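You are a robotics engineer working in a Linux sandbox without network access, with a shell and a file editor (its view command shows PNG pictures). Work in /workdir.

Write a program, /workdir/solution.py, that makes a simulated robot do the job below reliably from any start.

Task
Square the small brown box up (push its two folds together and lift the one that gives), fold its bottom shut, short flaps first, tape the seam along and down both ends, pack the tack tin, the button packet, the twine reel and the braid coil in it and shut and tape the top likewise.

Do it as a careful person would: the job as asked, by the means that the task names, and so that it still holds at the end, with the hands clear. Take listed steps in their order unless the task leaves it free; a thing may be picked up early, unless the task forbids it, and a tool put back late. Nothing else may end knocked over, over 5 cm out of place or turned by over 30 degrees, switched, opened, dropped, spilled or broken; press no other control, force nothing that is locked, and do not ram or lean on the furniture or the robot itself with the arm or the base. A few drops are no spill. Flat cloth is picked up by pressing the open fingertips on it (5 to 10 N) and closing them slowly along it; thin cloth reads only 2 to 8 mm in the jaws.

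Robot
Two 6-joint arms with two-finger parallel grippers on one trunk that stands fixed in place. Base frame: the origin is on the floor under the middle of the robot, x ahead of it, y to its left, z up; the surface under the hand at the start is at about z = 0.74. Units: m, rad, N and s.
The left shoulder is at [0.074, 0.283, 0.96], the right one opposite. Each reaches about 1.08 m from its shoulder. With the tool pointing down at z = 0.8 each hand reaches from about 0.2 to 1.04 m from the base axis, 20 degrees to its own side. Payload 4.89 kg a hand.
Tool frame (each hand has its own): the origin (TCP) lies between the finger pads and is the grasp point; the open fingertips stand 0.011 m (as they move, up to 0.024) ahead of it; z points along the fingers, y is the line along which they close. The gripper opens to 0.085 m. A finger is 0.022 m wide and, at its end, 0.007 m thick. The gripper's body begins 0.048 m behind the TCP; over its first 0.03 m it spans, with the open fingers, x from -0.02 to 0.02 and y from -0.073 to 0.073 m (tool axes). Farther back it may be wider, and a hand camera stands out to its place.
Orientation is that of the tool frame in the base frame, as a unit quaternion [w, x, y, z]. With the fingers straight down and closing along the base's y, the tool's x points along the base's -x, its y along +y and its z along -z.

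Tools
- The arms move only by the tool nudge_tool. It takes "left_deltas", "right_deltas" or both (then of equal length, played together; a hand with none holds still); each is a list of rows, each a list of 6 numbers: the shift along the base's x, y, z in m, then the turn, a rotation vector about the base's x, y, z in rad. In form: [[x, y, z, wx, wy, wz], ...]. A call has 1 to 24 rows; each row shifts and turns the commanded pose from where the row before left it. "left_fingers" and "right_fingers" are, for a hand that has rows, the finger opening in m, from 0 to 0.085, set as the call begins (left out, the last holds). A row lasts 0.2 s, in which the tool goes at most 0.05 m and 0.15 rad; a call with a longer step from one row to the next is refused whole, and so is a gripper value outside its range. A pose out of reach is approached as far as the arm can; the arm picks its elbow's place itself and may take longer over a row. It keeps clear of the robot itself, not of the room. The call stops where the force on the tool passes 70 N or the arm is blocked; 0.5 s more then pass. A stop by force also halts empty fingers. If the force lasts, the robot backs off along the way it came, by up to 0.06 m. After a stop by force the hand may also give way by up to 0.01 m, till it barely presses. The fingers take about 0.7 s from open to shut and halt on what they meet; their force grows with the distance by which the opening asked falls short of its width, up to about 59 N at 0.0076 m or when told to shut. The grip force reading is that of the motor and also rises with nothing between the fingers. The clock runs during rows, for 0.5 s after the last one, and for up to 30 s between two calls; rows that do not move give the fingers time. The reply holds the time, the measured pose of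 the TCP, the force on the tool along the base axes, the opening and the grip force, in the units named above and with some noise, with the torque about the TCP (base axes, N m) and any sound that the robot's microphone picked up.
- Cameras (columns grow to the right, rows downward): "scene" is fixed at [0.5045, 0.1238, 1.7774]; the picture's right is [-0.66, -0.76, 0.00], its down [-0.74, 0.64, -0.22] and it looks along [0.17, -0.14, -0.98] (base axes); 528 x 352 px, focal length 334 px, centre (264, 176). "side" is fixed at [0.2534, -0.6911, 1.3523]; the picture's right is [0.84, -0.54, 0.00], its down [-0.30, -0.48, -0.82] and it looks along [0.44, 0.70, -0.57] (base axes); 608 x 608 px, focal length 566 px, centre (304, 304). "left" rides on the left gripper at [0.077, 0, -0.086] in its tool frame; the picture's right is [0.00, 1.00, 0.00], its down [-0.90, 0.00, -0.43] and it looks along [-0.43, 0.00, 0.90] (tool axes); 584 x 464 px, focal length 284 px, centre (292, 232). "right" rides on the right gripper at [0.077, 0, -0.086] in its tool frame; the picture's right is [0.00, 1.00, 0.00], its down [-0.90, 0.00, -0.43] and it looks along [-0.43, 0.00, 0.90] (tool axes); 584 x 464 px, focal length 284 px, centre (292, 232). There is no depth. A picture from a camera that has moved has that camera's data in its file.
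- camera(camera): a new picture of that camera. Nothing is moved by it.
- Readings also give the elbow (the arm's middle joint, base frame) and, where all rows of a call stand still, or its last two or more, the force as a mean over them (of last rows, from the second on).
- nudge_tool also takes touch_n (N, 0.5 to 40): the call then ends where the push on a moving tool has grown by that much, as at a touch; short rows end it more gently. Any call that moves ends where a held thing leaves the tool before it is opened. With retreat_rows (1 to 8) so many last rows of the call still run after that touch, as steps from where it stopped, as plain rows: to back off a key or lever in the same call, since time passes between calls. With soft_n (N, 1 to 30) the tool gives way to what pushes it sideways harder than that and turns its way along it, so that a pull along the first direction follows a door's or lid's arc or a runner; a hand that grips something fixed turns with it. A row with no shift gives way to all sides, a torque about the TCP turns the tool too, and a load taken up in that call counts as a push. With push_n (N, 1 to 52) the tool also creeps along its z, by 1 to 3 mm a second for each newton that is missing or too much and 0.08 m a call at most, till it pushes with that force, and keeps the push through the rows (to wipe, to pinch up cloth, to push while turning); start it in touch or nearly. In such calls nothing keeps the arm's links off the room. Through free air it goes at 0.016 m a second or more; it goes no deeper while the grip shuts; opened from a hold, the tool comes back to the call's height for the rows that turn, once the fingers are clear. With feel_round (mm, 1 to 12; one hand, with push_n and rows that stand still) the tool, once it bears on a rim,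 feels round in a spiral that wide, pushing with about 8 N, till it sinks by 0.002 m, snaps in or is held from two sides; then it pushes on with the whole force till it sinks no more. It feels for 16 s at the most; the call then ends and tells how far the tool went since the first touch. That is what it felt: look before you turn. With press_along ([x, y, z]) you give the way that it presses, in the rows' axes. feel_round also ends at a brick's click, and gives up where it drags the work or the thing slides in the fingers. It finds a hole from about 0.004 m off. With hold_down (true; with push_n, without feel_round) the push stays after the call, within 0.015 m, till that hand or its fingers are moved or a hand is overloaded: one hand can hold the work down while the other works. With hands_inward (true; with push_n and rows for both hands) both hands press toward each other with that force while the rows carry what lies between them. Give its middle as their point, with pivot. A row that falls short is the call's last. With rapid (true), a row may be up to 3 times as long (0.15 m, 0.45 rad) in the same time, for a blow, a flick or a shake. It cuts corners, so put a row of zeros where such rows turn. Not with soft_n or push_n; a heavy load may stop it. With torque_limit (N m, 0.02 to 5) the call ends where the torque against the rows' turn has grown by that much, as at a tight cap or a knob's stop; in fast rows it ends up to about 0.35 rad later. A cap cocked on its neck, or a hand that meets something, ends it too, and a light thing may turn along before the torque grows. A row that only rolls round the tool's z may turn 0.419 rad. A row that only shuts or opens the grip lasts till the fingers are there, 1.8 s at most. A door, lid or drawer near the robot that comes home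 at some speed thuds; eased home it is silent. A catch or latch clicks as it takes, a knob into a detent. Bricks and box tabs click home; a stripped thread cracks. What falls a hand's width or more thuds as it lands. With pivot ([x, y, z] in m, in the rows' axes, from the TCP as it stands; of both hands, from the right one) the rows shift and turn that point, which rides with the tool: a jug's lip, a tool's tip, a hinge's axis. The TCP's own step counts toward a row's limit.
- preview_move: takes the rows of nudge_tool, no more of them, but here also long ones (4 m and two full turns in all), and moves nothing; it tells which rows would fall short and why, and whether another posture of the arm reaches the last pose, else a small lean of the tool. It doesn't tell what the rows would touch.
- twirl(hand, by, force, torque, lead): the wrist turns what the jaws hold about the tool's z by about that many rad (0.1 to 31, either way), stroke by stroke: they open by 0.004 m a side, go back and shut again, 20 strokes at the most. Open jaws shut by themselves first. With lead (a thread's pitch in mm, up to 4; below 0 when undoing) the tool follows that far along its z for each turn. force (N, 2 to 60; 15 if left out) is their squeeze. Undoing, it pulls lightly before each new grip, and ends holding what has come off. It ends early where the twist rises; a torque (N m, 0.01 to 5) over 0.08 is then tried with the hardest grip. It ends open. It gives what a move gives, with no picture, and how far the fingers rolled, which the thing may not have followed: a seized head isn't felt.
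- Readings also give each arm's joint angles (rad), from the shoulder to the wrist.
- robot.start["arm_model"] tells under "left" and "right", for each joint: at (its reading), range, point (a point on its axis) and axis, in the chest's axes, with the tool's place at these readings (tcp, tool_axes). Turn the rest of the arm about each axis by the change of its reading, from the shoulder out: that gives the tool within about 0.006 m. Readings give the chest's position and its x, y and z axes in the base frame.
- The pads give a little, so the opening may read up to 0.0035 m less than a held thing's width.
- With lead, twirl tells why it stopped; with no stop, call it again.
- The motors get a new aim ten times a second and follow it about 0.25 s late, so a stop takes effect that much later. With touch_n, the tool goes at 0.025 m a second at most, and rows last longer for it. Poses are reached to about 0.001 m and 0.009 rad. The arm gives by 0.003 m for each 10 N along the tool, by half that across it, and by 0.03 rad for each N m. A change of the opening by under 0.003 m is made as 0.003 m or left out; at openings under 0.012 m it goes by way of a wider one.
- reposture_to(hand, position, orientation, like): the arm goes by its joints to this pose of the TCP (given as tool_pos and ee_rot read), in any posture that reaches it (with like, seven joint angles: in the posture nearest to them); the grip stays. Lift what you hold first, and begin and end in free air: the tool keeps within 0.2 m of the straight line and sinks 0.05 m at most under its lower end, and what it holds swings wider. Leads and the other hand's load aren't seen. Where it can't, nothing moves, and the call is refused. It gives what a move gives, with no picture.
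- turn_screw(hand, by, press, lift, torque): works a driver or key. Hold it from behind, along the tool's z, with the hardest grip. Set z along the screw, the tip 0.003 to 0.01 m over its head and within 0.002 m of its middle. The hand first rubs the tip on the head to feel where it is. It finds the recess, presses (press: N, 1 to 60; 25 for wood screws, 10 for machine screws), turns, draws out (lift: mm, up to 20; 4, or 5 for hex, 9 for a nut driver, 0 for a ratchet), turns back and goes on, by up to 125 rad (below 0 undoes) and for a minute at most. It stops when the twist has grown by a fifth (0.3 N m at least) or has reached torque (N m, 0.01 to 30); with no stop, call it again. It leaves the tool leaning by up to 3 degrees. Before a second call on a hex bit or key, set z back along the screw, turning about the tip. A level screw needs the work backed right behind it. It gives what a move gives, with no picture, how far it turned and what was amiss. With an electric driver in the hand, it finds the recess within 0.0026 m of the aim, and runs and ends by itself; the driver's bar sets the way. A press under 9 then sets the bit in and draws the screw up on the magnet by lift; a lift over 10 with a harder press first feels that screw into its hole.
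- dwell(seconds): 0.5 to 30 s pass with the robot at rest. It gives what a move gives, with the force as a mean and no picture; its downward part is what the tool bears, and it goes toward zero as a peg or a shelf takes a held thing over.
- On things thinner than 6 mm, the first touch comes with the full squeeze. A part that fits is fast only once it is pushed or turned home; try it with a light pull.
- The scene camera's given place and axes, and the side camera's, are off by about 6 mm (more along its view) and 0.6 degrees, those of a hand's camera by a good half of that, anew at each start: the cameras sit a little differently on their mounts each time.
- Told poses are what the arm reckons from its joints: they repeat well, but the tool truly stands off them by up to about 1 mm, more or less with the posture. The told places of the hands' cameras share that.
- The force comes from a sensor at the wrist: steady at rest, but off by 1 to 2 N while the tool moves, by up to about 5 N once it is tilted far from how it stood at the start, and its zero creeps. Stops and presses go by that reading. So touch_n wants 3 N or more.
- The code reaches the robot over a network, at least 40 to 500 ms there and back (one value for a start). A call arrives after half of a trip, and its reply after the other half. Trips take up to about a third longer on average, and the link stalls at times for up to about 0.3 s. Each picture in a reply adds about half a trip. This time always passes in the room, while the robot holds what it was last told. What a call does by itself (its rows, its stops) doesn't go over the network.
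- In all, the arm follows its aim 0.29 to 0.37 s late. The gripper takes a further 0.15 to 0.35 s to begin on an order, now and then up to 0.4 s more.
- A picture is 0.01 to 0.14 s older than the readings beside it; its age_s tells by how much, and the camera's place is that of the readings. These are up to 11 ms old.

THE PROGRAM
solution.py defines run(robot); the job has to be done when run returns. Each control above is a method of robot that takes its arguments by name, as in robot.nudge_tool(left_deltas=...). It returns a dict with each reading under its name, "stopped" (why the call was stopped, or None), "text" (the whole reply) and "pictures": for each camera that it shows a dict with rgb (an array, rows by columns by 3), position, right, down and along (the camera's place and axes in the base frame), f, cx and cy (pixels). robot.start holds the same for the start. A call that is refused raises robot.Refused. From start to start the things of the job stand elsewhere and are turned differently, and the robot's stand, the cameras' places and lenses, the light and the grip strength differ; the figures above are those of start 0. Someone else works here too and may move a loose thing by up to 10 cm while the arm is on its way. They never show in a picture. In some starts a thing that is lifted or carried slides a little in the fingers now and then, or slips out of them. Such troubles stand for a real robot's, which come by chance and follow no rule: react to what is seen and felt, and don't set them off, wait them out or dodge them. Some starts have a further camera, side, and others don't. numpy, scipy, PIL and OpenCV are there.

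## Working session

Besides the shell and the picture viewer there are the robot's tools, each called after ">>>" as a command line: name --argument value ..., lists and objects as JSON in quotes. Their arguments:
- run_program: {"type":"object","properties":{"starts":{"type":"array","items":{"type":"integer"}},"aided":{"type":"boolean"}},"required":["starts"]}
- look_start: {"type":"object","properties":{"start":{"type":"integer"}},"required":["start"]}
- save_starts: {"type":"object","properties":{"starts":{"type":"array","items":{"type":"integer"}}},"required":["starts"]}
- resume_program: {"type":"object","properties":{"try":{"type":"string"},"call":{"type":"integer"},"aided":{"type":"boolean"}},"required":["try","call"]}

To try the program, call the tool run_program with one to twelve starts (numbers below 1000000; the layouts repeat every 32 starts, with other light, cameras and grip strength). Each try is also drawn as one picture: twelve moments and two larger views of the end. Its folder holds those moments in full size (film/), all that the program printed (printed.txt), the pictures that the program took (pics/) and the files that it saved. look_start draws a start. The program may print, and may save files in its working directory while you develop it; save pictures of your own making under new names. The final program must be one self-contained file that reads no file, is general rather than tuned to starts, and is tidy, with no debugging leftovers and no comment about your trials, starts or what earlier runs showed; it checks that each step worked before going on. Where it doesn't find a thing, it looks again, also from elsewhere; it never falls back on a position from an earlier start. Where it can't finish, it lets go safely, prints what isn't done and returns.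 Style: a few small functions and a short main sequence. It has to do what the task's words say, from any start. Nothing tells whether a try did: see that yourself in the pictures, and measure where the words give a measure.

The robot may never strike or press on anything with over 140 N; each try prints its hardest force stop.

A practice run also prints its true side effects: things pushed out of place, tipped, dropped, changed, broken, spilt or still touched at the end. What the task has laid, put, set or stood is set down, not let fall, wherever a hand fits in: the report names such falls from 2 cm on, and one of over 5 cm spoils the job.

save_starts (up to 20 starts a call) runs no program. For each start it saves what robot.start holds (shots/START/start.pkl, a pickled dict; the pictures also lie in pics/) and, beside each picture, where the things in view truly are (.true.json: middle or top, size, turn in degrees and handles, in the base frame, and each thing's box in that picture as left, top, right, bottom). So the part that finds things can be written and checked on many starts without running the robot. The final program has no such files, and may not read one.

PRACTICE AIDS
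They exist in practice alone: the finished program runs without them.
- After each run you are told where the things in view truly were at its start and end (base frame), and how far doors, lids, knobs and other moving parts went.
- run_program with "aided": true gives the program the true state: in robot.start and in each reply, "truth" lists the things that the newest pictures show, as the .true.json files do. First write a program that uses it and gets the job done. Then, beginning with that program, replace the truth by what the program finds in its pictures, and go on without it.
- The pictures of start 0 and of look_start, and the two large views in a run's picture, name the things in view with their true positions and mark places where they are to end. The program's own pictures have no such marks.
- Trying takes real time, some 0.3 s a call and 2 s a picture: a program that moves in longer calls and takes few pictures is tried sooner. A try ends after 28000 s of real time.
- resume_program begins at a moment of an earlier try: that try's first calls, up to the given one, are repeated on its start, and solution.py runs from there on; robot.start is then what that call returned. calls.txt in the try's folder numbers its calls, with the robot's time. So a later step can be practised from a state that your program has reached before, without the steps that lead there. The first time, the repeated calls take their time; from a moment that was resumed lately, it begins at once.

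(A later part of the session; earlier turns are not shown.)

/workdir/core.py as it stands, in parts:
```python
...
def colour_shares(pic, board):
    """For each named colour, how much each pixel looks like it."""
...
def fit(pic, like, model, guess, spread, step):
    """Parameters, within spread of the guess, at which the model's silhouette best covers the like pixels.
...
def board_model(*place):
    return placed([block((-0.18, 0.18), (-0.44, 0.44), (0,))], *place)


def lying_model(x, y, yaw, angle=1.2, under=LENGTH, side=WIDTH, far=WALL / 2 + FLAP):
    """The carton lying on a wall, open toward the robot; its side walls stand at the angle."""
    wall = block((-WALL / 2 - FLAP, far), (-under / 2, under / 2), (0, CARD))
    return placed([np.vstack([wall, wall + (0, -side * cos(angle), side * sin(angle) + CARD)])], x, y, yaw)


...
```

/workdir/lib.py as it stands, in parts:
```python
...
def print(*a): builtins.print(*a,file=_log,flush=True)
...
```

```bash
cd /workdir && cat parts/3_square.py parts/4_shut.py
```

```text
# ---------------------------------------------------------------- squaring and turning the carton

def work_place(bot, left_of_middle):
    """Where both arms get at the standing box: near the board's front edge, turned for taping."""
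    return np.array([max(bot.board[0] - 0.075, 0.68), min(bot.board[1] + left_of_middle, -0.2), 60])


def slide_flat(bot, flat):
    """Slide the flat carton to where the fingers have room at both folds."""
    goal = np.array([np.clip(0.77, bot.board[0] - 0.05, bot.board[0] + 0.04), bot.board[1] - 0.035])
    for _ in range(3):
        middle = at(flat, y=-WIDTH / 2)
        if apart(middle, goal) < 0.015:
            return flat
        shift = np.r_[goal - middle[:2], 0]
        pose = fingertips(middle + 0.01 * Z, aim(flat[2], 90), 0.085)
        bot.move('right', shifted(pose, 0.1 * Z), shifted(pose, 0.02 * Z), opening=0.085)
        bot.feel('right', shifted(pose, -0.012 * Z))
        bot.press('right', 7)
        bot.move('right', shifted(bot.aimed['right'], shift - 0.002 * Z), step=0.01)
        bot.move('right', bot.raised('right', 0.1))
        flat, _ = find_lying(bot, flat + shift)
    raise Failed('the flat box does not slide')


def right_fold(flat, angle):
    """The fold that rises as the side walls turn up to the angle."""
    return at(flat, 0, -LENGTH / 2 - WIDTH * cos(angle) - CARD * sin(angle),
              0.0015 + WIDTH * sin(angle) - CARD / 2 * (1 - cos(angle)))


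def left_stop(flat, squeeze, swing=0):
    """The left fingers, reaching forward, with their side against the fold that stays down."""
    axes = turn(Z, flat[2] + swing) @ turn(X, 2) @ aim(0, 50, 90)
    return fingertips(at(flat, 0, LENGTH / 2 - squeeze, 0.0015), axes, 0, heading(flat[2] + 90), Z)


def lift_fold(bot, flat):
    """Push the two folds together and lift the right one till the walls stand upright."""
    def paddle(angle, squeeze):
        axes = turn(Z, flat[2]) @ turn(X, np.interp(angle, [20, 50], [-10, 0])) @ aim(0, 90, -90)
        inward = heading(flat[2] + 90)
        pose = fingertips(right_fold(flat, angle) + squeeze * inward, axes, 0.05)
        return shifted(pose, 0.011 * axes[:, 0])

    def pair(angle):
        squeeze = np.interp(angle, [8, 20, 35, 50], [0.016, 0.011, 0.005, 0.002])
        return left_stop(flat, squeeze - CARD * sin(angle)), paddle(angle, squeeze)

    beside = left_stop(flat, -0.008), paddle(0, -0.008)
    bot.move_both(*[[shifted(p, h * Z) for p in beside] for h in (0.12, 0.045)], openings=(0, 0.05))
    if bot.move_both(beside, step=0.005, touch_n=6):
        raise Failed('something lies under the fingers beside the folds')
    bot.move_both(pair(0), step=0.005, rest=1)
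    if max(np.linalg.norm(bot.force(hand)) for hand in SIDE) < 20:
        raise Failed('the folds are not between the fingers')
    bot.move_both(*[pair(a) for a in range(2, 36, 3)], rest=1)
    if np.linalg.norm(bot.force('right')) > 25:
        raise Failed('the fold does not give')
    aside = -0.035 * heading(flat[2] + 90)
    bot.move_both(*[[shifted(p, aside * k) for p in pair(35 + 15 * k)] for k in np.linspace(0.2, 1, 5)])
    flat = flat + aside
    bot.move('left', *[left_stop(flat, -0.003, swing) for swing in (-20, -40, -62)], spin=5)
    bot.move('right', *[paddle(a, 0.002) for a in np.linspace(56, 92, 7)], rest=2)
    bot.move('right', *[paddle(a, 0) for a in np.linspace(84, 30, 8)], paddle(30, -0.03))
    return flat


def break_creases(bot, flat):
    """Hook the lifted fold and bend the walls well past square, so that they spring back to square."""
    def hook(angle, outward=0.0):
        axes = turn(Z, flat[2]) @ turn(X, 25) @ DOWN
        tip = right_fold(flat, angle) + (0.005 - outward) * heading(flat[2] + 90) - 0.013 * Z
        return tip - axes @ (0, -0.0425, 0.011), axes

    def past(angle):
        return shifted(top, WIDTH * (-cos(angle) * heading(flat[2] + 90) + (sin(angle) - 1) * Z))

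    bot.move('right', shifted(hook(32, 0.025), 0.06 * Z), hook(32, 0.015), opening=0.085)
    bot.move('right', *[hook(a) for a in np.linspace(32, 90, 10)])
    bot.move('right', shifted(hook(90, 0.006), -0.014 * Z), step=0.005)
    bot.press('right', 9)
    if bot.force('right')[2] < 4:
        raise Failed('the lifted fold is not under the hand')
    away = shifted(bot.aimed['left'], 0.025 * heading(flat[2] + 90) + 0.05 * Z)
    bot.move('left', away, shifted(away, (-0.1, 0.1, 0.17)))
    top = shifted(bot.aimed['right'], -0.002 * Z)
    bot.move('right', *[past(a) for a in np.linspace(93, 130, 12)], rest=1)
    bot.wait(6)
    bot.move('right', *[shifted(past(a), 0.004 * Z) for a in np.linspace(124, 94, 6)],
             shifted(past(94), (0, -0.03, 0.03)), shifted(past(94), (-0.05, -0.05, 0.12)))
    bot.park('left')


def square_up(bot, flat):
    flat = lift_fold(bot, slide_flat(bot, flat))
    break_creases(bot, flat)
    place, angle = find_lying(bot, flat + (0, 0.02, 0), 87)
    if abs(angle - 90) > 14:
        raise Failed('the box does not stay square')
    return place, angle


def stand_up(bot, lying, flap, far, goal):
    """Pinch the upper flap of the lying carton, swing the carton upright and set it down at the goal.

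    flap: where that flap's middle line is, sideways and up; far: the carton's far end.
    """
    near = WALL / 2 + FLAP
    middle = np.array([0, flap[0] / 2, flap[1] / 2])
    grasp = np.array([0.03 - near, *flap]) - middle

    def carried(tilt, place, gap):
        swing = turn(Y, tilt)
        height = gap + far * sin(tilt) + middle[2] * cos(tilt)
        axes = turn(Z, place[2]) @ swing
        return at(place, z=height) + axes @ grasp, axes @ aim(0, 0, -90)

    start = np.r_[at(lying, y=middle[1])[:2], lying[2]]
    pinch = at(lying, 0.03 - near, *flap), aim(lying[2], 10, -90)
    before = shifted(pinch, -0.06 * pinch[1][:, 2])
    bot.move('right', shifted(before, (-0.02, 0, 0.08)), before, opening=0.045)
    if bot.feel('right', pinch, 5):
        raise Failed('the fingers met the edge of the flap')
    tipped = np.r_[at(start, x=far * (1 - cos(10)) + middle[2] * sin(10))[:2], start[2]]
    bot.move('right', carried(10, tipped, 0), opening=0, step=0.012, rest=3)
    bot.holding.add('right')
    if bot.reply['right_grip_width'] < 0.0015:
        raise Failed('the flap is not in the fingers')
    upright = np.r_[goal[0], start[1:]]
    bot.move('right', *[carried(10 + 80 * k, tipped + (upright - tipped) * k, 0.012) for k in np.linspace(0.1, 1, 10)],
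             step=0.02, spin=5)
    bot.move('right', *[carried(90, upright + (goal - upright) * k, 0.015) for k in np.linspace(0.2, 1, 5)],
             step=0.015, spin=5)
    bot.feel('right', carried(90, goal, -0.004))
    bot.release('right', 0.03)
    bot.move('right', shifted(bot.aimed['right'], 0.055 * Z))


def turn_over(bot, box, goal):
    """Clamp the box between both hands, lay it on its end, then stand it up with its taped bottom down."""
    def clamp(place, height, tilt, gap):
        frame = turn(Z, place[2] - 90) @ turn(Y, tilt)
        return [fingertips(at(place, side * (WIDTH / 2 + CARD / 2 + gap), 0, height),
                           frame @ turn(Y, 20) @ turn(Z, -40 * side) @ aim(0, 0, 90 * side), 0.05,
                           side * heading(place[2])) for side in SIDE.values()]

    height = box.rim - WALL / 2
    end = np.array([goal[0] - 0.015, box.place[1], 95])
    bot.move_both([shifted(p, 0.14 * Z) for p in clamp(box.place, height, 0, 0.03)], clamp(box.place, height, 0, 0.02),
                  openings=(0.05, 0.05))
    bot.move_both(clamp(box.place, height, 0, -0.004), step=0.005, rest=2)
    if min(side * bot.force(hand) @ heading(box.place[2]) for hand, side in SIDE.items()) < 3:
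        raise Failed('the box is not between the hands')
    bot.move_both(*[clamp(box.place + (end - box.place) * min(1, 2 * k), 0.015 + max(
        height * cos(90 * k) + (LENGTH / 2 + 0.002) * sin(90 * k), height), 90 * k, -0.004)
        for k in np.linspace(0, 1, 16)], step=0.012, spin=4)
    bot.move_both(clamp(end, LENGTH / 2 + 0.002, 90, -0.004), step=0.006, rest=1)
    bot.move_both(clamp(end, LENGTH / 2 + 0.002, 90, 0.015), step=0.006)
    bot.move_both([shifted(p, (-0.1, 0, 0.13)) for p in clamp(end, LENGTH / 2, 50, 0.04)])
    bot.park('left')
    lying, _ = find_lying(bot, end - (0, 0, 90), 90, under=WIDTH + CARD, side=LENGTH, far=WALL / 2 + 0.002)
    stand_up(bot, lying, (0, LENGTH + CARD / 2), WALL / 2 + 0.002, goal - (0, 0, 90))
    return find_standing(bot, Box(goal, WALL + 0.002, 0, 0))


# ---------------------------------------------------------------- flaps and tape

def on_flaps(box, long, angle, hands, side=1, radius=0.045, along=0.0):
    """Both hands' poses against the outer (side 1) or inner (side -1) faces of a pair of flaps."""
    poses = []
    for sign, (axes, opening) in zip(SIDE.values(), hands):
        out = sign * heading(box.place[2] + (0 if long else 90))
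        hinge = at(box.place, 0, along, box.rim - (0 if long else CARD)) + out * (WIDTH if long else LENGTH) / 2
        face = side * (cos(angle) * out + sin(angle) * Z)
        point = hinge + radius * (cos(angle) * Z - sin(angle) * out) + CARD * face
        if side * angle < 0 < side:
            point, face = hinge + FLAP * (cos(angle) * Z - sin(angle) * out) + CARD * out - 0.015 * Z, out
        poses.append(fingertips(point, axes, opening, face))
    return poses


def bend(bot, box, long, hands, start, end, back, seconds, **where):
    """Bend a pair of flaps from start to end, hold them there and ease them back."""
    def arc(a, b):
        return [on_flaps(box, long, angle, hands, **where) for angle in np.linspace(a, b, int(abs(b - a) / 9) + 2)]

    def lifted(poses):
        return [(np.r_[p[:2], BOARD_TOP + box.rim + FLAP + 0.033], axes) for p, axes in poses]

    first = arc(start, end)[0]
    bot.move_both(lifted(first), openings=[opening for _, opening in hands])
    if bot.move_both(first, step=0.005, touch_n=6):
        raise Failed('the fingers met the edge of a flap')
    jammed = bot.move_both(*arc(start, end), touch_n=22)
    bot.wait(seconds)
    bot.move_both(*arc(end, back)[1:])
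    bot.move_both(lifted(bot.aimed.values()))
    return not jammed


def fold_flaps(bot, box):
    """Fold the short flaps past flat, so that they stay down, then the long ones, which spring half open."""
    yaw = box.place[2]
    bend(bot, box, False, [(aim(yaw - 90, 68), 0.024), (aim(yaw + 90, 96), 0.024)], -12, 147, 70, 8)
    bot.park('left')
    box = find_standing(bot, box._replace(short=88))
    yaw = box.place[2]
    if not bend(bot, box, True, [(aim(yaw - 90, 50), 0), (aim(yaw, 55), 0.024)], box.long - 14, 95, 42, 5, along=0.05):
        raise Failed('the long flaps jam')
    bot.park('left')
    return find_standing(bot, box._replace(long=50))


def hold_down(bot, box, x, y, azimuth, opening):
    """Bear on the top of the box with the left fingertips."""
    pose = fingertips(at(box.place, x, y, box.rim + CARD / 2), aim(box.place[2] + azimuth, 50), opening, Z)
    bot.move('left', shifted(pose, 0.07 * Z), opening=opening)
    bot.move('left', shifted(pose, 0.003 * Z), step=0.01)
    bot.press('left', 18)
    if abs(bot.aimed['left'][0][2] - pose[0][2]) > 0.008:
        raise Failed('the long flaps do not go down')


# The tape gun in its own axes: from the middle of its roller, x toward its nose, y toward its blade.
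GUN_AXIS = 0.029  # height of the middle plane of the lying gun
GUN_GRASP = np.array([-0.186, 0.033, 0.003]), aim(0, 62, 180)
ROLLER = 0.012


def gun_model(*place):
    return placed([block((-0.294, -0.157), (0.022, 0.044), (0.014, 0.044)), drum(-0.102, 0.06, 0.0525, (0.005, 0.053))],
                  *place)


def holding_gun(roller, axes):
    return roller + axes @ GUN_GRASP[0], axes @ GUN_GRASP[1]


def take_gun(bot, gun):
    pose = holding_gun(at(gun, z=GUN_AXIS), turn(Z, gun[2]))
    bot.move('right', shifted(pose, 0.2 * Z), shifted(pose, 0.05 * Z), opening=0.06)
    if bot.feel('right', pose, 6):
        raise Failed('the fingers met the tape gun from above')
    bot.grip('right', 0)
    if abs(bot.reply['right_grip_width'] - 0.022) > 0.004:
        raise Failed('the handle of the tape gun is not in the fingers')
    bot.move('right', shifted(pose, 0.03 * Z), step=0.005)
    bot.move('right', shifted(pose, 0.2 * Z), step=0.015)


def lay_gun(bot, gun):
    pose = holding_gun(at(gun, z=GUN_AXIS), turn(Z, gun[2]))
    bot.move('right', shifted(pose, 0.2 * Z), shifted(pose, 0.025 * Z), step=0.015, spin=4)
    bot.feel('right', shifted(pose, -0.01 * Z), 6)
    bot.release('right', 0.06)
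    bot.move('right', shifted(pose, 0.2 * Z))


def run_tape(bot, box):
    """Roll the tape up one end, along the seam and down the other end, and cut it."""
    along, top, end = heading(box.place[2] + 90), box.rim + CARD / 2, LENGTH / 2 + CARD / 2 + ROLLER

    def roller(y, z, lean):
        nose, blade = -cos(lean) * Z - sin(lean) * along, sin(lean) * Z - cos(lean) * along
        return holding_gun(at(box.place, 0, y, z), np.column_stack([nose, blade, np.cross(nose, blade)]))

    def roller_now():
        position, axes = bot.pose('right')
        return turn(Z, -box.place[2]) @ (position - axes @ GUN_GRASP[1].T @ GUN_GRASP[0] - at(box.place))

    def roll(*path, step=0.008):
        bot.move('right', *[roller(*point) for point in path], step=step, spin=4)

    low = top - 0.055
    roll((-end - 0.04, top + 0.03, -10), (-end - 0.025, low, -10), step=0.015)
    bot.heard = ''
    if not bot.feel('right', roller(-end + 0.025, low, -10)):
        raise Failed('the tape gun did not meet the box')
    wall = roller_now()[1]
    roll((wall + 0.007, low, -10), (wall + 0.007, top, -10), step=0.005)
    roll((wall + 0.008, top + 0.007, -10), (wall + 0.012, top + 0.01, -10), (wall + 0.025, top + 0.01, -10), step=0.003)
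    roll((-0.025, top + 0.009, -10))
    if 'rip' not in bot.heard:
        raise Failed('the tape does not stick')
    bot.move('left', shifted(bot.aimed['left'], 0.05 * Z), step=0.015)
    hold_down(bot, box, 0.056, 0.02, -120, 0)
    far = wall + 2 * end
    roll((0.03, top + 0.009, 20), (far - 0.018, top + 0.009, 50), step=0.012)
    roll((far - 0.009, top + 0.01, 50), (far - 0.003, top + 0.006, 50), (far - 0.002, top - 0.003, 50), step=0.004)
    roll((far - 0.003, low, 50))
    for lean in (42, 36, 30):
        roll((far - 0.003, low, lean))
        if 'snap' in bot.heard:
            break
    roll((far + 0.03, low, lean), (far + 0.03, top + 0.04, lean), step=0.015)
    bot.move('left', shifted(bot.aimed['left'], 0.06 * Z), step=0.015)
    bot.park('left')
    roll((0, top + 0.06, 0), step=0.015)
    if 'snap' not in bot.heard:
        raise Failed('the tape is not cut')


def tape_seam(bot, box):
    guess = (*at(bot.board, 0.14, -0.375)[:2], bot.board[2])
    hold_down(bot, box, 0, 0.06, -90, 0.085)
    gun = find(bot, 'right', 'tape gun', gun_model, {'red': 1, 'orange': 1}, guess, (0.12, 0.12, 30), (0.02, 0.02, 10), 0.6)
    take_gun(bot, gun)
    run_tape(bot, box)
    lay_gun(bot, gun)
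    return find_standing(bot, box._replace(long=90))
```

```bash
cd /workdir && cat parts/5_pack.py parts/6_main.py dev.py solution.py build.sh
```

```text
# ---------------------------------------------------------------- packing

# A thing to pack: its length and width (equal where it is round), its height and its colours.
Thing = namedtuple('Thing', 'name length width height colours')
THINGS = (Thing('button packet', 0.075, 0.048, 0.03, {'blue': 1, 'white': 0.7}),
          Thing('tack tin', 0.055, 0.055, 0.03, {'black': 1, 'white': 1}),
          Thing('twine reel', 0.054, 0.054, 0.038, {'card': 1}),
          Thing('braid coil', 0.056, 0.056, 0.025, {'red': 1}))


def thing_model(thing):
    if thing.length == thing.width:
        body = drum(0, 0, thing.width / 2, (0, thing.height))
    else:
        body = block((-thing.length / 2, thing.length / 2), (-thing.width / 2, thing.width / 2), (0, thing.height))
    return lambda *place: placed([body], *place)


def find_thing(bot, hand, thing, guess, spread, distance):
    oblong = thing.length != thing.width
    return find(bot, hand, thing.name, thing_model(thing), thing.colours, guess, (spread, spread, 60 * oblong),
                (0.02, 0.02, 45 * oblong), 0.5, distance)


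def flare(bot, box):
    """Bend the long flaps outward, to make room for the hand."""
    yaw = box.place[2]
    bend(bot, box, True, [(aim(yaw - 90, 55), 0), (aim(yaw, 72), 0)], 14, -95, -40, 5, side=-1, radius=0.052, along=0.04)
    bot.park('left')
    return find_standing(bot, box._replace(long=-57))


def choose_grasp(thing, place, others):
    """The hand and pose for a thing: upright with the right hand if it reaches, and clear of the others."""
    azimuths = np.arange(0, 360, 15) if thing.length == thing.width else place[2] + np.array([90, 270])

    def room(pose):
        fingers = [pose[0] + 0.05 * side * pose[1][:, 1] for side in (-1, 1)]
        return min([0.08] + [apart(finger, other) for finger in fingers for other in others])

    for hand, pitch in [('right', 90)] + [(hand, pitch) for pitch in (90, 75, 60, 50, 42) for hand in SIDE]:
        tip = at(place, z=max(thing.height - 0.017, 0.009))
        poses = [fingertips(tip, aim(a, pitch, 180), thing.length, Z) for a in azimuths]
        poses = [shifted(pose, 0.01 * cos(pitch) * heading(bearing(pose[1][:, 2]))) for pose in poses]
        poses = [pose for pose in poses if reaches(hand, pose) and reaches(hand, shifted(pose, 0.06 * Z))]
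        if poses:
            return hand, max(poses, key=lambda pose: room(pose) + 0.005 * pose[1][1, 0])
    raise Failed(f'the {thing.name} is out of reach')


def over(pose, height):
    """The pose, lifted to a height over the board and drawn in toward the robot as it rises."""
    rise = BOARD_TOP + height - pose[0][2]
    return shifted(pose, rise * Z - 0.4 * max(0, rise - 0.06) * heading(bearing(pose[0])))


def take(bot, hand, thing, pose):
    bot.move(hand, over(pose, 0.24), shifted(pose, 0.06 * Z), shifted(pose, 0.035 * Z),
             opening=min(thing.length + 0.022, 0.085))
    if bot.feel(hand, pose):
        raise Failed(f'the fingers met the {thing.name} from above')
    bot.grip(hand, thing.length - 0.004)
    if bot.reply[hand + '_grip_force'] < 8:
        raise Failed(f'the {thing.name} is not in the fingers')
    bot.move(hand, shifted(pose, 0.06 * Z), step=0.015)


def set_down(bot, hand, thing, pose):
    bot.move(hand, shifted(pose, 0.025 * Z), step=0.012)
    if not bot.feel(hand, shifted(pose, -0.015 * Z)):
        raise Failed(f'the {thing.name} found nothing to stand on')
    bot.release(hand, min(thing.length + 0.012, 0.085))


def bring_near(bot, hand, thing, pose, place, box, others):
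    """Put a far thing where the right hand can take it from above."""
    spots = [(x, box.place[1] + y) for x in box.place[0] + np.array([-0.06, 0]) for y in (0.28, 0.34)]
    spot = max(spots, key=lambda s: min([0.12] + [apart(s, other) for other in others]))
    swing = turn(Z, bearing(np.subtract(spot, shoulder(hand)[:2])) - bearing(at(place) - shoulder(hand)))
    goal = at((*spot, 0)) + swing @ (pose[0] - at(place)), swing @ pose[1]
    bot.move(hand, shifted(goal, 0.06 * Z), step=0.025, spin=5)
    set_down(bot, hand, thing, goal)
    bot.move(hand, shifted(goal, 0.06 * Z), over(goal, 0.24))
    bot.park(hand)
    return np.r_[spot, place[2] + bearing(swing[:, 0])]


def put_in(bot, thing, pose, box, row, floor):
    """Lower a thing into one half of the box, the hand's camera over the other half."""
    goal = at(box.place, 0.033 * row, 0, floor + pose[0][2] - BOARD_TOP), aim(box.place[2] + 90 - 90 * row, 90)
    above = shifted(goal, Z * (box.rim + FLAP + 0.025 - floor))
    bot.move('right', over(pose, above[0][2] - BOARD_TOP), above, step=0.025, spin=6)
    set_down(bot, 'right', thing, goal)
    bot.move('right', above, step=0.025)


def pack(bot, box):
    """Pack the things in two stacks, side by side in the middle, where the folding flaps pass clear of them."""
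    guess = (*at(bot.board, 0, 0.33)[:2], 0)
    places = {thing.name: find_thing(bot, 'right', thing, guess, 0.22, 0.5) for thing in THINGS}
    floors = {1: 2 * CARD, -1: 2 * CARD}
    for layer in (THINGS[:2], THINGS[2:]):
        for row, thing in sorted(zip(floors, layer), key=lambda t: apart(places[t[1].name], shoulder('right'))):
            place = places.pop(thing.name)
            for _ in range(3):
                hand, _ = choose_grasp(thing, place, places.values())
                if hand == 'left':
                    bot.park('right')
                place = find_thing(bot, hand, thing, place, 0.12, 0.38)
                hand, pose = choose_grasp(thing, place, places.values())
                take(bot, hand, thing, pose)
                if hand == 'right' and pose[1][2, 2] < -0.99:
                    put_in(bot, thing, pose, box, row, floors[row])
                    break
                place = bring_near(bot, hand, thing, pose, place, box, places.values())
            floors[row] += thing.height
            box = find_standing(bot, box)
    return box


def slide_box(bot, box, goal):
    """Draw the packed box along the board by a short flap."""
    if apart(box.place, goal) < 0.025:
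        return box

    def pinch(place):
        return at(place, 0, -LENGTH / 2, box.rim + FLAP - 0.025), aim(place[2], 90)

    bot.move('right', shifted(pinch(box.place), 0.06 * Z), opening=0.04)
    bot.feel('right', pinch(box.place))
    bot.grip('right', 0)
    bot.move('right', pinch(goal), step=0.008, spin=2)
    bot.release('right', 0.04)
    bot.move('right', shifted(pinch(goal), 0.07 * Z))
    return find_standing(bot, box._replace(place=goal))


# ---------------------------------------------------------------- the job

def run(robot):
    bot = Bot(robot)
    flat = survey(bot)
    lying, angle = square_up(bot, flat)
    stand_up(bot, lying, (-WIDTH * cos(angle), WIDTH * sin(angle) + CARD / 2), WALL / 2 + FLAP, work_place(bot, 0.05))
    box = find_standing(bot, Box(work_place(bot, 0.05), WALL + FLAP + 0.001, 0, 0))
    box = tape_seam(bot, fold_flaps(bot, box))
    box = turn_over(bot, box, work_place(bot, -0.03))
    box = pack(bot, flare(bot, box))
    box = slide_box(bot, box, work_place(bot, 0.05))
    box = tape_seam(bot, fold_flaps(bot, box))
    bot.park('right')
"""development wrapper: logs every call with the truth, saves overlays of fits and checkpoints"""
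import sys,os,pickle,traceback,numpy as np,cv2
import core; from core import *
np.set_printoptions(precision=3,suppress=True,linewidth=250)
LOG=open('log.txt','w')
def log(*a): print(*a,file=LOG,flush=True)
SKIP={'call','follow','move','move_both','feel','press','grip','release','roll','<listcomp>','<lambda>','wait','dfit','dfind','look','park'}
def where():
    f=sys._getframe(1)
    while f.f_code.co_name in SKIP: f=f.f_back
    return '%s:%d'%(f.f_code.co_name,f.f_lineno)
class Spy:
    def __init__(s,robot): s.r=robot; s.start=robot.start; s.Refused=robot.Refused; s.n=0; s.truth={}; s.said={}
    def __getattr__(s,name):
        def call(**a):
            r=getattr(s.r,name)(**a); s.n+=1; t='%d t%.0f %s'%(s.n,r.get('time_s',0),where())
            if name=='camera': t+=' cam '+a['camera']
            for h in('left','right'):
                if h+'_deltas' in a:
                    t+=' |%s %s F%s'%(h[0],np.round(r[h+'_tool_pos'],3),np.round(r[h+'_contact_force']).astype(int))
                    if h+'_fingers' in a: t+=' w%.1f g%.0f'%(r[h+'_grip_width']*1000,r[h+'_grip_force'])
            if r.get('heard'): t+=' HEARD '+r['heard']
            if r.get('stopped'): t+=' TOUCH' if 'force on the tool changed' in r['stopped'] else ' STOP '+r['stopped'][:110]
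            t+=''.join(' SHORT '+k+str(v)[:90] for k,v in r.items() if 'reach' in k)
            for x in r.get('truth',[]):
                n=x['name'].replace('small brown box','B'); s.truth[n]=x
                if n in('B inside','packing board'): continue
                if 'now' in x:
                    if 'wall' in n and 'left' not in n: continue
                    k=''.join({'bottom':'b','back':'k'}.get(w,w[0]) for w in n.split()[1:3]); v=np.array([x['now']]); txt='%s=%.0f'%(k,x['now']); tol=2.5
                else:
                    k=n.split()[-1]; v=np.r_[np.array(x['centre'])*1000,x['yaw']*1.5,x['tilt']*1.5]; txt='%s%s/%.0f/%.0f'%(k,np.array(x['centre']),x['yaw'],x['tilt']); tol=3.5
                if k not in s.said or np.abs(v-s.said[k]).max()>tol:
                    if k in s.said or 'now' not in x: t+=' '+txt
                    s.said[k]=v
            log(' '.join(t.split()).replace('[ ','[').replace(' ]',']').replace('0.','.'))
            return r
        return call
_fit=core.fit; N=[0]
def dfit(pic,like,model,guess,spread,step):
    p,q=_fit(pic,like,model,guess,spread,step); N[0]+=1
    m=core.silhouette(pic,model(*p),like.shape).astype(np.uint8); im=np.ascontiguousarray(pic['rgb'][:,:,::-1])
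    cv2.drawContours(im,cv2.findContours(m,cv2.RETR_LIST,cv2.CHAIN_APPROX_NONE)[0],-1,(255,0,255),1)
    cv2.imwrite('fit%02d.jpg'%N[0],im); log('   FIT%d %s q=%.2f'%(N[0],np.round(p,4).tolist(),q)); return p,q
core.fit=dfit
def save(bot,name,**v):
    pickle.dump((bot.board,bot.mount,bot.holding,v),open('ck_%s.pkl'%name,'wb')); log('== checkpoint',name,'after call',bot.robot.n,'mount',bot.mount)
def load(bot,path):
    bot.board,bot.mount,bot.holding,v=pickle.load(open(path,'rb')); return v
def guarded(f):
    def run(robot):
        try: f(Bot(Spy(robot)))
        except Exception as e: log('EXC',traceback.format_exc()[-700:]); print('EXC',repr(e))
    return run
import sys; sys.path.insert(0,'/workdir')
from dev import *
@guarded
def run(bot):
    flat = survey(bot); save(bot,'survey',flat=flat)
    lying, angle = square_up(bot, flat); save(bot,'square',lying=lying,angle=angle)
    stand_up(bot, lying, (-WIDTH * cos(angle), WIDTH * sin(angle) + CARD / 2), WALL / 2 + FLAP, work_place(bot, 0.05))
    box = find_standing(bot, Box(work_place(bot, 0.05), WALL + FLAP + 0.001, 0, 0)); save(bot,'stand',box=box)
    box = fold_flaps(bot, box); save(bot,'fold',box=box)
    box = tape_seam(bot, box); save(bot,'tape',box=box)
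#!/bin/bash
cat /workdir/parts/*.py > /workdir/core.py
```

>>> run_program --starts '[5]' --aided true

```text
start 5: the program ran to its end; ended at 5 s after 4 calls; force stops 0; side effects: none; picture: runs/028_start5/film.png
truly, at the start (base frame, m): small brown box middle [0.725, -0.21, 0.748], turned -90.0 degrees; tack tin middle [0.617, 0.068, 0.761], turned 115.0 degrees; small brown box inside top [0.683, -0.21, 0.819], turned -90.0 degrees; button packet middle [0.72, 0.11, 0.761], turned -90.0 degrees; twine reel middle [0.845, 0.021, 0.765], turned 82.0 degrees; braid coil middle [0.867, 0.107, 0.758], turned -62.0 degrees; small brown box back wall middle [0.725, -0.35, 0.757], turned to 178.0 degrees (shut 90.0, open 0.0); small brown box back bottom flap middle [0.641, -0.35, 0.757], turned to 0.0 degrees (shut 90.0, open 0.0); small brown box back top flap middle [0.809, -0.35, 0.757], turned to 0.0 degrees (shut 90.0, open 0.0); packing board middle [0.73, -0.28, 0.743], turned -90.0 degrees; red tape gun middle [0.728, -0.605, 0.775], turned 0.0 degrees; small brown box front bottom flap middle [0.641, -0.21, 0.748], turned to 0.0 degrees (shut 90.0, open 0.0); small brown box left wall middle [0.725, -0.18, 0.754], turned to 2.0 degrees (shut 90.0, open 0.0); small brown box left bottom flap middle [0.645, -0.18, 0.754], turned to 0.0 degrees (shut 90.0, open 0.0); small brown box front top flap middle [0.809, -0.21, 0.748], turned to 0.0 degrees (shut 90.0, open 0.0); small brown box left top flap middle [0.805, -0.18, 0.754], turned to 0.0 degrees (shut 90.0, open 0.0)
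truly, at the end (base frame, m): small brown box middle [0.725, -0.21, 0.748], turned -90.0 degrees; tack tin middle [0.617, 0.068, 0.761], turned 115.0 degrees; small brown box inside top [0.683, -0.21, 0.819], turned -90.0 degrees; button packet middle [0.72, 0.11, 0.761], turned -90.0 degrees; twine reel middle [0.845, 0.021, 0.765], turned 82.0 degrees; braid coil middle [0.867, 0.107, 0.758], turned -62.0 degrees; small brown box back bottom flap middle [0.641, -0.35, 0.757], turned to 0.0 degrees (shut 90.0, open 0.0); small brown box front bottom flap middle [0.641, -0.21, 0.748], turned to 0.0 degrees (shut 90.0, open 0.0); small brown box left bottom flap middle [0.645, -0.18, 0.754], turned to 0.0 degrees (shut 90.0, open 0.0); small brown box back wall middle [0.725, -0.35, 0.757], turned to 178.0 degrees (shut 90.0, open 0.0); packing board middle [0.73, -0.28, 0.743], turned -90.0 degrees; small brown box left wall middle [0.725, -0.18, 0.754], turned to 2.0 degrees (shut 90.0, open 0.0); small brown box back top flap middle [0.809, -0.35, 0.757], turned to 0.0 degrees (shut 90.0, open 0.0); yellow air stapler magazine slide middle [0.615, 0.618, 0.762], slid to 0.0 (shut 0.0, open 0.11); small brown box front top flap middle [0.809, -0.21, 0.748], turned to 0.0 degrees (shut 90.0, open 0.0); small brown box left top flap middle [0.805, -0.18, 0.754], turned to 0.0 degrees (shut 90.0, open 0.0)
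truly, parts that move: small brown box back wall turns from 90 (shut) to 0 (open) degrees: 178 at the start, 178 to 178 on the way, 178 at the end; small brown box back bottom flap turns from 90 (shut) to 0 (open) degrees: 0 at the start, 0 to 0 on the way, 0 at the end; small brown box back top flap turns from 90 (shut) to 0 (open) degrees: 0 at the start, 0 to 0 on the way, 0 at the end; small brown box front bottom flap turns from 90 (shut) to 0 (open) degrees: 0 at the start, 0 to 0 on the way, 0 at the end; small brown box left wall turns from 90 (shut) to 0 (open) degrees: 2 at the start, 2 to 2 on the way, 2 at the end; small brown box left bottom flap turns from 90 (shut) to 0 (open) degrees: 0 at the start, 0 to 0 on the way, 0 at the end; small brown box front top flap turns from 90 (shut) to 0 (open) degrees: 0 at the start, 0 to 0 on the way, 0 at the end; small brown box left top flap turns from 90 (shut) to 0 (open) degrees: 0 at the start, 0 to 0 on the way, 0 at the end
/workdir/core.py:255: RuntimeWarning: invalid value encountered in scalar divide
  grid = [np.arange(-round(s / d), round(s / d) + 1) * d for s, d in zip(spread, step)]
EXC ValueError('cannot convert float NaN to integer')
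```

```bash
cd /workdir && python3 - <<'E'
import re
p='parts/2_vision.py'; s=open(p).read()
s=s.replace("grid = [np.arange(-round(s / d), round(s / d) + 1) * d for s, d in zip(spread, step)]","grid = [np.arange(-round(s / d), round(s / d) + 1) * d if s else [0] for s, d in zip(spread, step)]")
open(p,'w').write(s)
E
./build.sh; cat runs/028_start5/log.txt | cut -c1-250; ls runs/028_start5 runs/028_start5/pics; cat mock.py
```

```text
1 t0 survey:366 cam scene B[.725 -.21 .748]/-90/0 tin[.617 .068 .761]/115/0 packet[.72 .11 .761]/-90/0 reel[.845 .021 .765]/82/0 coil[.867 .107 .758]/-62/0 gun[.728 -.605 .775]/0/0
   FIT1 [0.7256, -0.2744, 0.125] q=0.71
2 t2 survey:368 |l [.519 .439 1.11] F[0 0 0]
3 t4 find:290 |r [.577 -.307 1.075] F[0 0 -1]
4 t0 find:290 cam right
EXC d, 'lying box', lambda *p: lying_model(*p, **size), {'card': 1}, (*place, angle),
                 (0.12, 0.12, 20, 0), (0.03, 0.03, 10, 8 * (angle > 10)), 0.7)
  File "/workdir/core.py", line 292, in find
    found, contrast = fit(pic, like, model, guess, spread, step)
                      ~~~^^^^^^^^^^^^^^^^^^^^^^^^^^^^^^^^^^^^^^^
  File "/workdir/dev.py", line 41, in dfit
    p,q=_fit(pic,like,model,guess,spread,step); N[0]+=1
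        ~~~~^^^^^^^^^^^^^^^^^^^^^^^^^^^^^^^^^^
  File "/workdir/core.py", line 255, in fit
    grid = [np.arange(-round(s / d), round(s / d) + 1) * d for s, d in zip(spread, step)]
                       ~~~~~^^^^^^^
ValueError: cannot convert float NaN to integer

runs/028_start5:
calls.txt
film
film.png
fit01.jpg
log.txt
pics
printed.txt
solution.py

runs/028_start5/pics:
000_left.json
000_left.png
000_right.json
000_right.png
000_scene.json
000_scene.png
000_side.json
000_side.png
001_scene.json
001_scene.png
004_right.json
004_right.png
"""offline run of core.py on ideal things: reach, joint limits, clearances per step"""
import sys,re,numpy as np,kin,lay
from scipy.spatial.transform import Rotation as Rot
src=open('/workdir/core.py').read()
src=re.sub(r"raise Failed\((?!f'the \{thing.name\} is out|stop)",'str(',src)
G={}; exec(compile(src,'core','exec'),G); A=np.array
SKIP={'nudge_tool','follow','move','move_both','feel','press','grip','release','roll','<listcomp>','<lambda>','mfind','<dictcomp>','attempt','retry','again'}
class Robot:
    def __init__(s):
        s.P={'left':(A([0.65,0.35,1.0]),G['DOWN']),'right':(A([0.65,-0.25,1.0]),G['DOWN'])}; s.w={'left':.085,'right':.085}; s.start=s.rep(); s.W={}; s.pts=None; s.n=0; s.t=0
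    def rep(s):
        r={'stopped':None,'heard':'rip snap','pictures':{k:dict(rgb=np.zeros((9,9,3)),position=np.zeros(3)) for k in('left','right','scene')},'time_s':0}
        for h,(p,R) in s.P.items():
            q=Rot.from_matrix(R).as_quat(); r[h+'_tool_pos']=p; r[h+'_ee_rot']=[q[3],*q[:3]]; r[h+'_contact_force']=[0,0,0]; r[h+'_grip_width']=s.w[h]; r[h+'_grip_force']=20
        return r
    def camera(s,camera): s.t+=2; return s.rep()
    def dwell(s,seconds): s.t+=seconds; return s.rep()
    def nudge_tool(s,**a):
        f=sys._getframe(1); names=[]
        while f and f.f_code.co_name!='run':
            if f.f_code.co_name not in SKIP: names.append(f.f_code.co_name+(':%d'%f.f_lineno if not names else ''))
            f=f.f_back
        tag='<'.join(names[:2]); s.n+=1
        n=len(next(v for k,v in a.items() if 'deltas' in k)); assert n<=24; s.t+=0.2*n+0.8
        for i in range(n):
            for h in s.P:
                if h+'_deltas' in a:
                    d=A(a[h+'_deltas'][i]); assert np.linalg.norm(d[:3])<=0.05 and np.linalg.norm(d[3:])<=0.15,(tag,d)
                    s.P[h]=(s.P[h][0]+d[:3],Rot.from_rotvec(d[3:]).as_matrix()@s.P[h][1])
            if i%2 and i<n-1: continue
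            K={h:kin.ik(h,*s.P[h]) for h in s.P}
            def note(k,v,x=''):
                if v>s.W.get((tag,k),(-9,))[0]: s.W[(tag,k)]=(v,x)
            for h,k in K.items():
                if h+'_deltas' not in a: continue
                q=k['q']; h=h[0]
                note(h+'L',k['L']-0.797); note(h+'j4',q[2]-2.8); note(h+'j5',max(q[3]-4.72,-1.1-q[3])); note(h+'j7',abs(q[5])-3.0); note(h+'j6',abs(q[4]-1.571)-1.25)
                v,x=kin.low(k,s.edge); note(h+'low',0.02-v,x)
                if s.pts is not None and not any(w in tag for w in('stand_up','turn_over','slide_box')):
                    for nm,(p,e,r) in kin.caps(k).items():
                        X=p+(e-p)*np.linspace(0,1,6)[:,None]; note(h+'box',0.0-(np.linalg.norm(X[:,None]-s.pts,axis=2).min()-r),nm)
            g=kin.gap(K['left'],K['right']); note('gap',0.02-g[0],g[1]+'/'+g[2])
        return s.rep()
def layout(i):
    t=lay.truth(i); T={3:(0.884,-0.312),12:(0.871,-0.306)}
    b=T[i] if i in T else t['packing board']['centre'][:2]
    try: f=lay.flat(t); f=A([*(f[:2]+0.07*G['heading'](np.degrees(f[2])+90)[:2]),np.degrees(f[2])])
    except: f=A([b[0]-0.005,b[1]+0.07,0])
    return A([*b,0.]),f,{n:A([*t[n]['centre'][:2],t[n]['yaw']]) for n in lay.ITEMS}
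def run(i):
    board,flat,items=layout(i); r=Robot(); r.edge=board[0]-0.2; first=[1]
    def mfind(bot,hand,name,model,colours,guess,spread,step,least,distance=0.45,**k):
        m=np.vstack(model(*guess)).mean(0); G['look'](bot,hand,m,G['bearing'](m-G['shoulder'](hand)),55,distance)
        g=A(guess,float)
        if name=='lying box' and first: first.pop(); g[:3]=flat
        if name in items: g=items.pop(name)
        if name=='standing box':
            P=[]
            for b in model(*g):
                if len(b)==4: P+=[b[0]+(b[1]-b[0])*u+(b[2]-b[0])*v for u in np.linspace(0,1,6) for v in np.linspace(0,1,14)]
                else: P+=[b[0]+(b[1]-b[0])*u+(b[4]-b[0])*v+(b[2]-b[0])*w for u in np.linspace(0,1,7) for v in np.linspace(0,1,9) for w in np.linspace(0,1,11) if v in(0,1) or w in(0,1)]
            r.pts=A(P)
        return g
    G['find']=mfind; G['colour_shares']=lambda *a:dict(card=0,board=0)
    G['fit']=lambda pic,like,model,guess,*a:(board if model is G['board_model'] else A(guess),1)
    try: G['run'](r)
    except G['Failed'] as e: print(i,'FAILED',e)
    return r
if __name__=='__main__':
    L=[int(a) for a in sys.argv[1:]] or range(32); W={}
    for i in L:
        r=run(i)
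        for k,(v,x) in r.W.items():
            if v>0: W.setdefault(k,[]).append((round(v,3),i,x))
    print('calls',r.n,'time',r.t)
    for k,v in W.items(): print('%-38s %-6s n=%d'%(k[0],k[1],len(v)),' '.join('%.3f@%d%s'%(a,b,c and ':'+c) for a,b,c in sorted(v)[::-1][:3]))
```

```bash
cd /workdir && cat > pic.py <<'E'
import json,numpy as np
from PIL import Image
def load(path,crop=True):
    j=json.load(open(path+'.json')); p={k:(np.array(v) if isinstance(v,list) else v) for k,v in j.items()}
    p['rgb']=np.array(Image.open(path+'.png').convert('RGB'))
    if crop: p['rgb']=p['rgb'][:275]
    return p
E
python3 - <<'E'
import sys,time; sys.path.insert(0,'/workdir')
from core import *; import pic
p=pic.load('runs/028_start5/pics/004_right'); print(p.keys())
t=time.time(); sh=colour_shares(p,board_model(.7256,-.2744,0))
print(fit(p,sh['card'],lambda *q:lying_model(*q),(.7256,-.2044,0,1.2),(0.12,0.12,20,0),(.03,.03,10,0)),time.time()-t)
E
```

```text
dict_keys(['position', 'right', 'down', 'along', 'f', 'cx', 'cy', 'age_s', 'rgb'])
(array([ 0.73263125, -0.2072125 , -0.46875   ,  1.2       ]), np.float32(0.96165526)) 0.22770452499389648
```

>>> run_program --starts '[5]' --aided true

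```text
start 5: the program ran to its end; ended at 56 s after 26 calls; force stops 0; side effects: trim carton right is still touched; trim carton left is still touched; picture: runs/029_start5/film.png
truly, at the start (base frame, m): small brown box middle [0.725, -0.21, 0.748], turned -90.0 degrees; tack tin middle [0.617, 0.068, 0.761], turned 115.0 degrees; small brown box inside top [0.683, -0.21, 0.819], turned -90.0 degrees; button packet middle [0.72, 0.11, 0.761], turned -90.0 degrees; twine reel middle [0.845, 0.021, 0.765], turned 82.0 degrees; braid coil middle [0.867, 0.107, 0.758], turned -62.0 degrees; small brown box back wall middle [0.725, -0.35, 0.757], turned to 178.0 degrees (shut 90.0, open 0.0); small brown box back bottom flap middle [0.641, -0.35, 0.757], turned to 0.0 degrees (shut 90.0, open 0.0); small brown box back top flap middle [0.809, -0.35, 0.757], turned to 0.0 degrees (shut 90.0, open 0.0); packing board middle [0.73, -0.28, 0.743], turned -90.0 degrees; red tape gun middle [0.728, -0.605, 0.775], turned 0.0 degrees; small brown box front bottom flap middle [0.641, -0.21, 0.748], turned to 0.0 degrees (shut 90.0, open 0.0); small brown box left wall middle [0.725, -0.18, 0.754], turned to 2.0 degrees (shut 90.0, open 0.0); small brown box left bottom flap middle [0.645, -0.18, 0.754], turned to 0.0 degrees (shut 90.0, open 0.0); small brown box front top flap middle [0.809, -0.21, 0.748], turned to 0.0 degrees (shut 90.0, open 0.0); small brown box left top flap middle [0.805, -0.18, 0.754], turned to 0.0 degrees (shut 90.0, open 0.0)
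truly, at the end (base frame, m): tack tin middle [0.617, 0.068, 0.761], turned 115.0 degrees; small brown box inside top [0.726, -0.216, 0.842], turned -90.0 degrees; button packet middle [0.72, 0.11, 0.761], turned -90.0 degrees; twine reel middle [0.845, 0.021, 0.765], turned 82.0 degrees; braid coil middle [0.867, 0.107, 0.758], turned -62.0 degrees; small brown box left wall middle [0.768, -0.204, 0.771], turned to 2.0 degrees (shut 90.0, open 0.0); small brown box right wall middle [0.767, -0.399, 0.817], turned to 2.0 degrees (shut 90.0, open 0.0); small brown box left bottom flap middle [0.688, -0.203, 0.771], turned to 0.0 degrees (shut 90.0, open 0.0); small brown box back wall middle [0.767, -0.368, 0.816], turned to 178.0 degrees (shut 90.0, open 0.0); small brown box right top flap middle [0.847, -0.399, 0.817], turned to -0.0 degrees (shut 90.0, open 0.0); small brown box right bottom flap middle [0.687, -0.398, 0.817], turned to -0.0 degrees (shut 90.0, open 0.0); small brown box left top flap middle [0.848, -0.204, 0.771], turned to 0.0 degrees (shut 90.0, open 0.0); small brown box front bottom flap middle [0.684, -0.234, 0.772], turned to 0.0 degrees (shut 90.0, open 0.0); small brown box back top flap middle [0.851, -0.368, 0.816], turned to 0.0 degrees (shut 90.0, open 0.0); small brown box back bottom flap middle [0.684, -0.367, 0.816], turned to 0.0 degrees (shut 90.0, open 0.0); small brown box front top flap middle [0.852, -0.235, 0.772], turned to 0.0 degrees (shut 90.0, open 0.0)
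truly, parts that move: small brown box back wall turns from 90 (shut) to 0 (open) degrees: 178 at the start, 178 to 178 on the way, 178 at the end; small brown box back bottom flap turns from 90 (shut) to 0 (open) degrees: 0 at the start, 0 to 0 on the way, 0 at the end; small brown box back top flap turns from 90 (shut) to 0 (open) degrees: 0 at the start, 0 to 0 on the way, 0 at the end; small brown box front bottom flap turns from 90 (shut) to 0 (open) degrees: 0 at the start, 0 to 0 on the way, 0 at the end; small brown box left wall turns from 90 (shut) to 0 (open) degrees: 2 at the start, 2 to 2 on the way, 2 at the end; small brown box left bottom flap turns from 90 (shut) to 0 (open) degrees: 0 at the start, 0 to 0 on the way, 0 at the end; small brown box front top flap turns from 90 (shut) to 0 (open) degrees: 0 at the start, 0 to 0 on the way, 0 at the end; small brown box left top flap turns from 90 (shut) to 0 (open) degrees: 0 at the start, 0 to 0 on the way, 0 at the end
EXC Failed('the fold does not give')
```

```bash
cd /workdir && cut -c1-230 runs/029_start5/log.txt | head -50
```

```text
1 t0 survey:366 cam scene B[.725 -.21 .748]/-90/0 tin[.617 .068 .761]/115/0 packet[.72 .11 .761]/-90/0 reel[.845 .021 .765]/82/0 coil[.867 .107 .758]/-62/0 gun[.728 -.605 .775]/0/0
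   FIT1 [0.7256, -0.2744, 0.125] q=0.71
2 t3 survey:368 |l [.519 .44 1.11] F[0 0 0]
3 t4 find:290 |r [.577 -.307 1.074] F[0 0 0]
4 t0 find:290 cam right
   FIT2 [0.7331, -0.2072, -0.5, 1.2] q=0.96
5 t8 fit_flat:355 |r [.563 -.375 1.069] F[0 1 -1] coupler[.506 .682 .762]/-82/90
6 t0 fit_flat:355 cam right
   FIT3 [0.7294, -0.213, -0.5] q=0.97
7 t14 fit_flat:355 |r [.538 -.255 1.069] F[1 0 -1]
8 t0 fit_flat:355 cam right
   FIT4 [0.7273, -0.2041, -0.75] q=0.97
9 t18 survey:373 |r [.603 -.274 1.154] F[0 0 0]
10 t0 survey:373 cam right
   FIT5 [0.7325, -0.2844, -0.1875] q=0.73
11 t20 survey:374 |r [.52 -.439 1.11] F[0 0 0]
12 t25 fit_flat:355 |l [.635 -.183 1.098] F[1 -1 -1]
13 t0 fit_flat:355 cam left
   FIT6 [0.7246, -0.213, -0.0625] q=0.94
14 t29 survey:376 |l [.52 .44 1.11] F[0 0 0]
== checkpoint survey after call 14 mount {'left': array([0.001, 0.005, 0.   ]), 'right': array([ 0.005, -0.   ,  0.001])}
15 t32 slide_flat:396 |r [.728 -.278 .788] F[0 0 0] w85.2 g0 leaflet[1.065 -.286 .873]/-91/0
16 t34 slide_flat:397 |r [.728 -.278 .769] F[-1 0 2] TOUCH
17 t37 slide_flat:398 |r [.728 -.278 .768] F[-2 0 7]
18 t39 slide_flat:399 |r [.77 -.317 .768] F[-4 4 9]
19 t40 slide_flat:400 |r [.771 -.319 .842] F[0 -1 -1] STOP stopped in row 2 (right hand): the held thing left the tool; the commanded pose is now the measured one
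20 t41 slide_flat:400 |r [.77 -.319 .847] F[-1 0 -1]
21 t43 find:290 |r [.62 -.34 1.075] F[0 0 -1]
22 t0 find:290 cam right
   FIT7 [0.7684, -0.2438, -0.1562, 1.2] q=0.96
23 t48 lift_fold:430 |l [.753 -.125 .816] F[0 -1 -1] w.0 g37 |r [.767 -.499 .815] F[1 1 0] w5.4 g0
24 t51 lift_fold:431 |l [.753 -.124 .771] F[0 -1 -1] |r [.767 -.499 .77] F[0 0 0]
25 t53 lift_fold:433 |l [.756 -.133 .771] F[-2 40 3] |r [.767 -.49 .771] F[-1 -44 1]
26 t56 lift_fold:436 |l [.755 -.127 .771] F[0 24 2] |r [.768 -.475 .853] F[-1 -27 6]
EXC Traceback (most recent call last):
  File "/workdir/dev.py", line 52, in run
    try: f(Bot(Spy(robot)))
         ~^^^^^^^^^^^^^^^^^
  File "solution.py", line 6, in run
    lying, angle = square_up(bot, flat); save(bot,'square',lying=lying,angle=angle)
                   ~~~~~~~~~^^^^^^^^^^^
  File "/workdir/core.py", line 475, in square_up
    flat = lift_fold(bot, slide_flat(bot, flat))
  File "/workdir/core.py", line 438, in lift_fold
    raise Failed('the fold does not give')
core.Failed: the fold does not give
```

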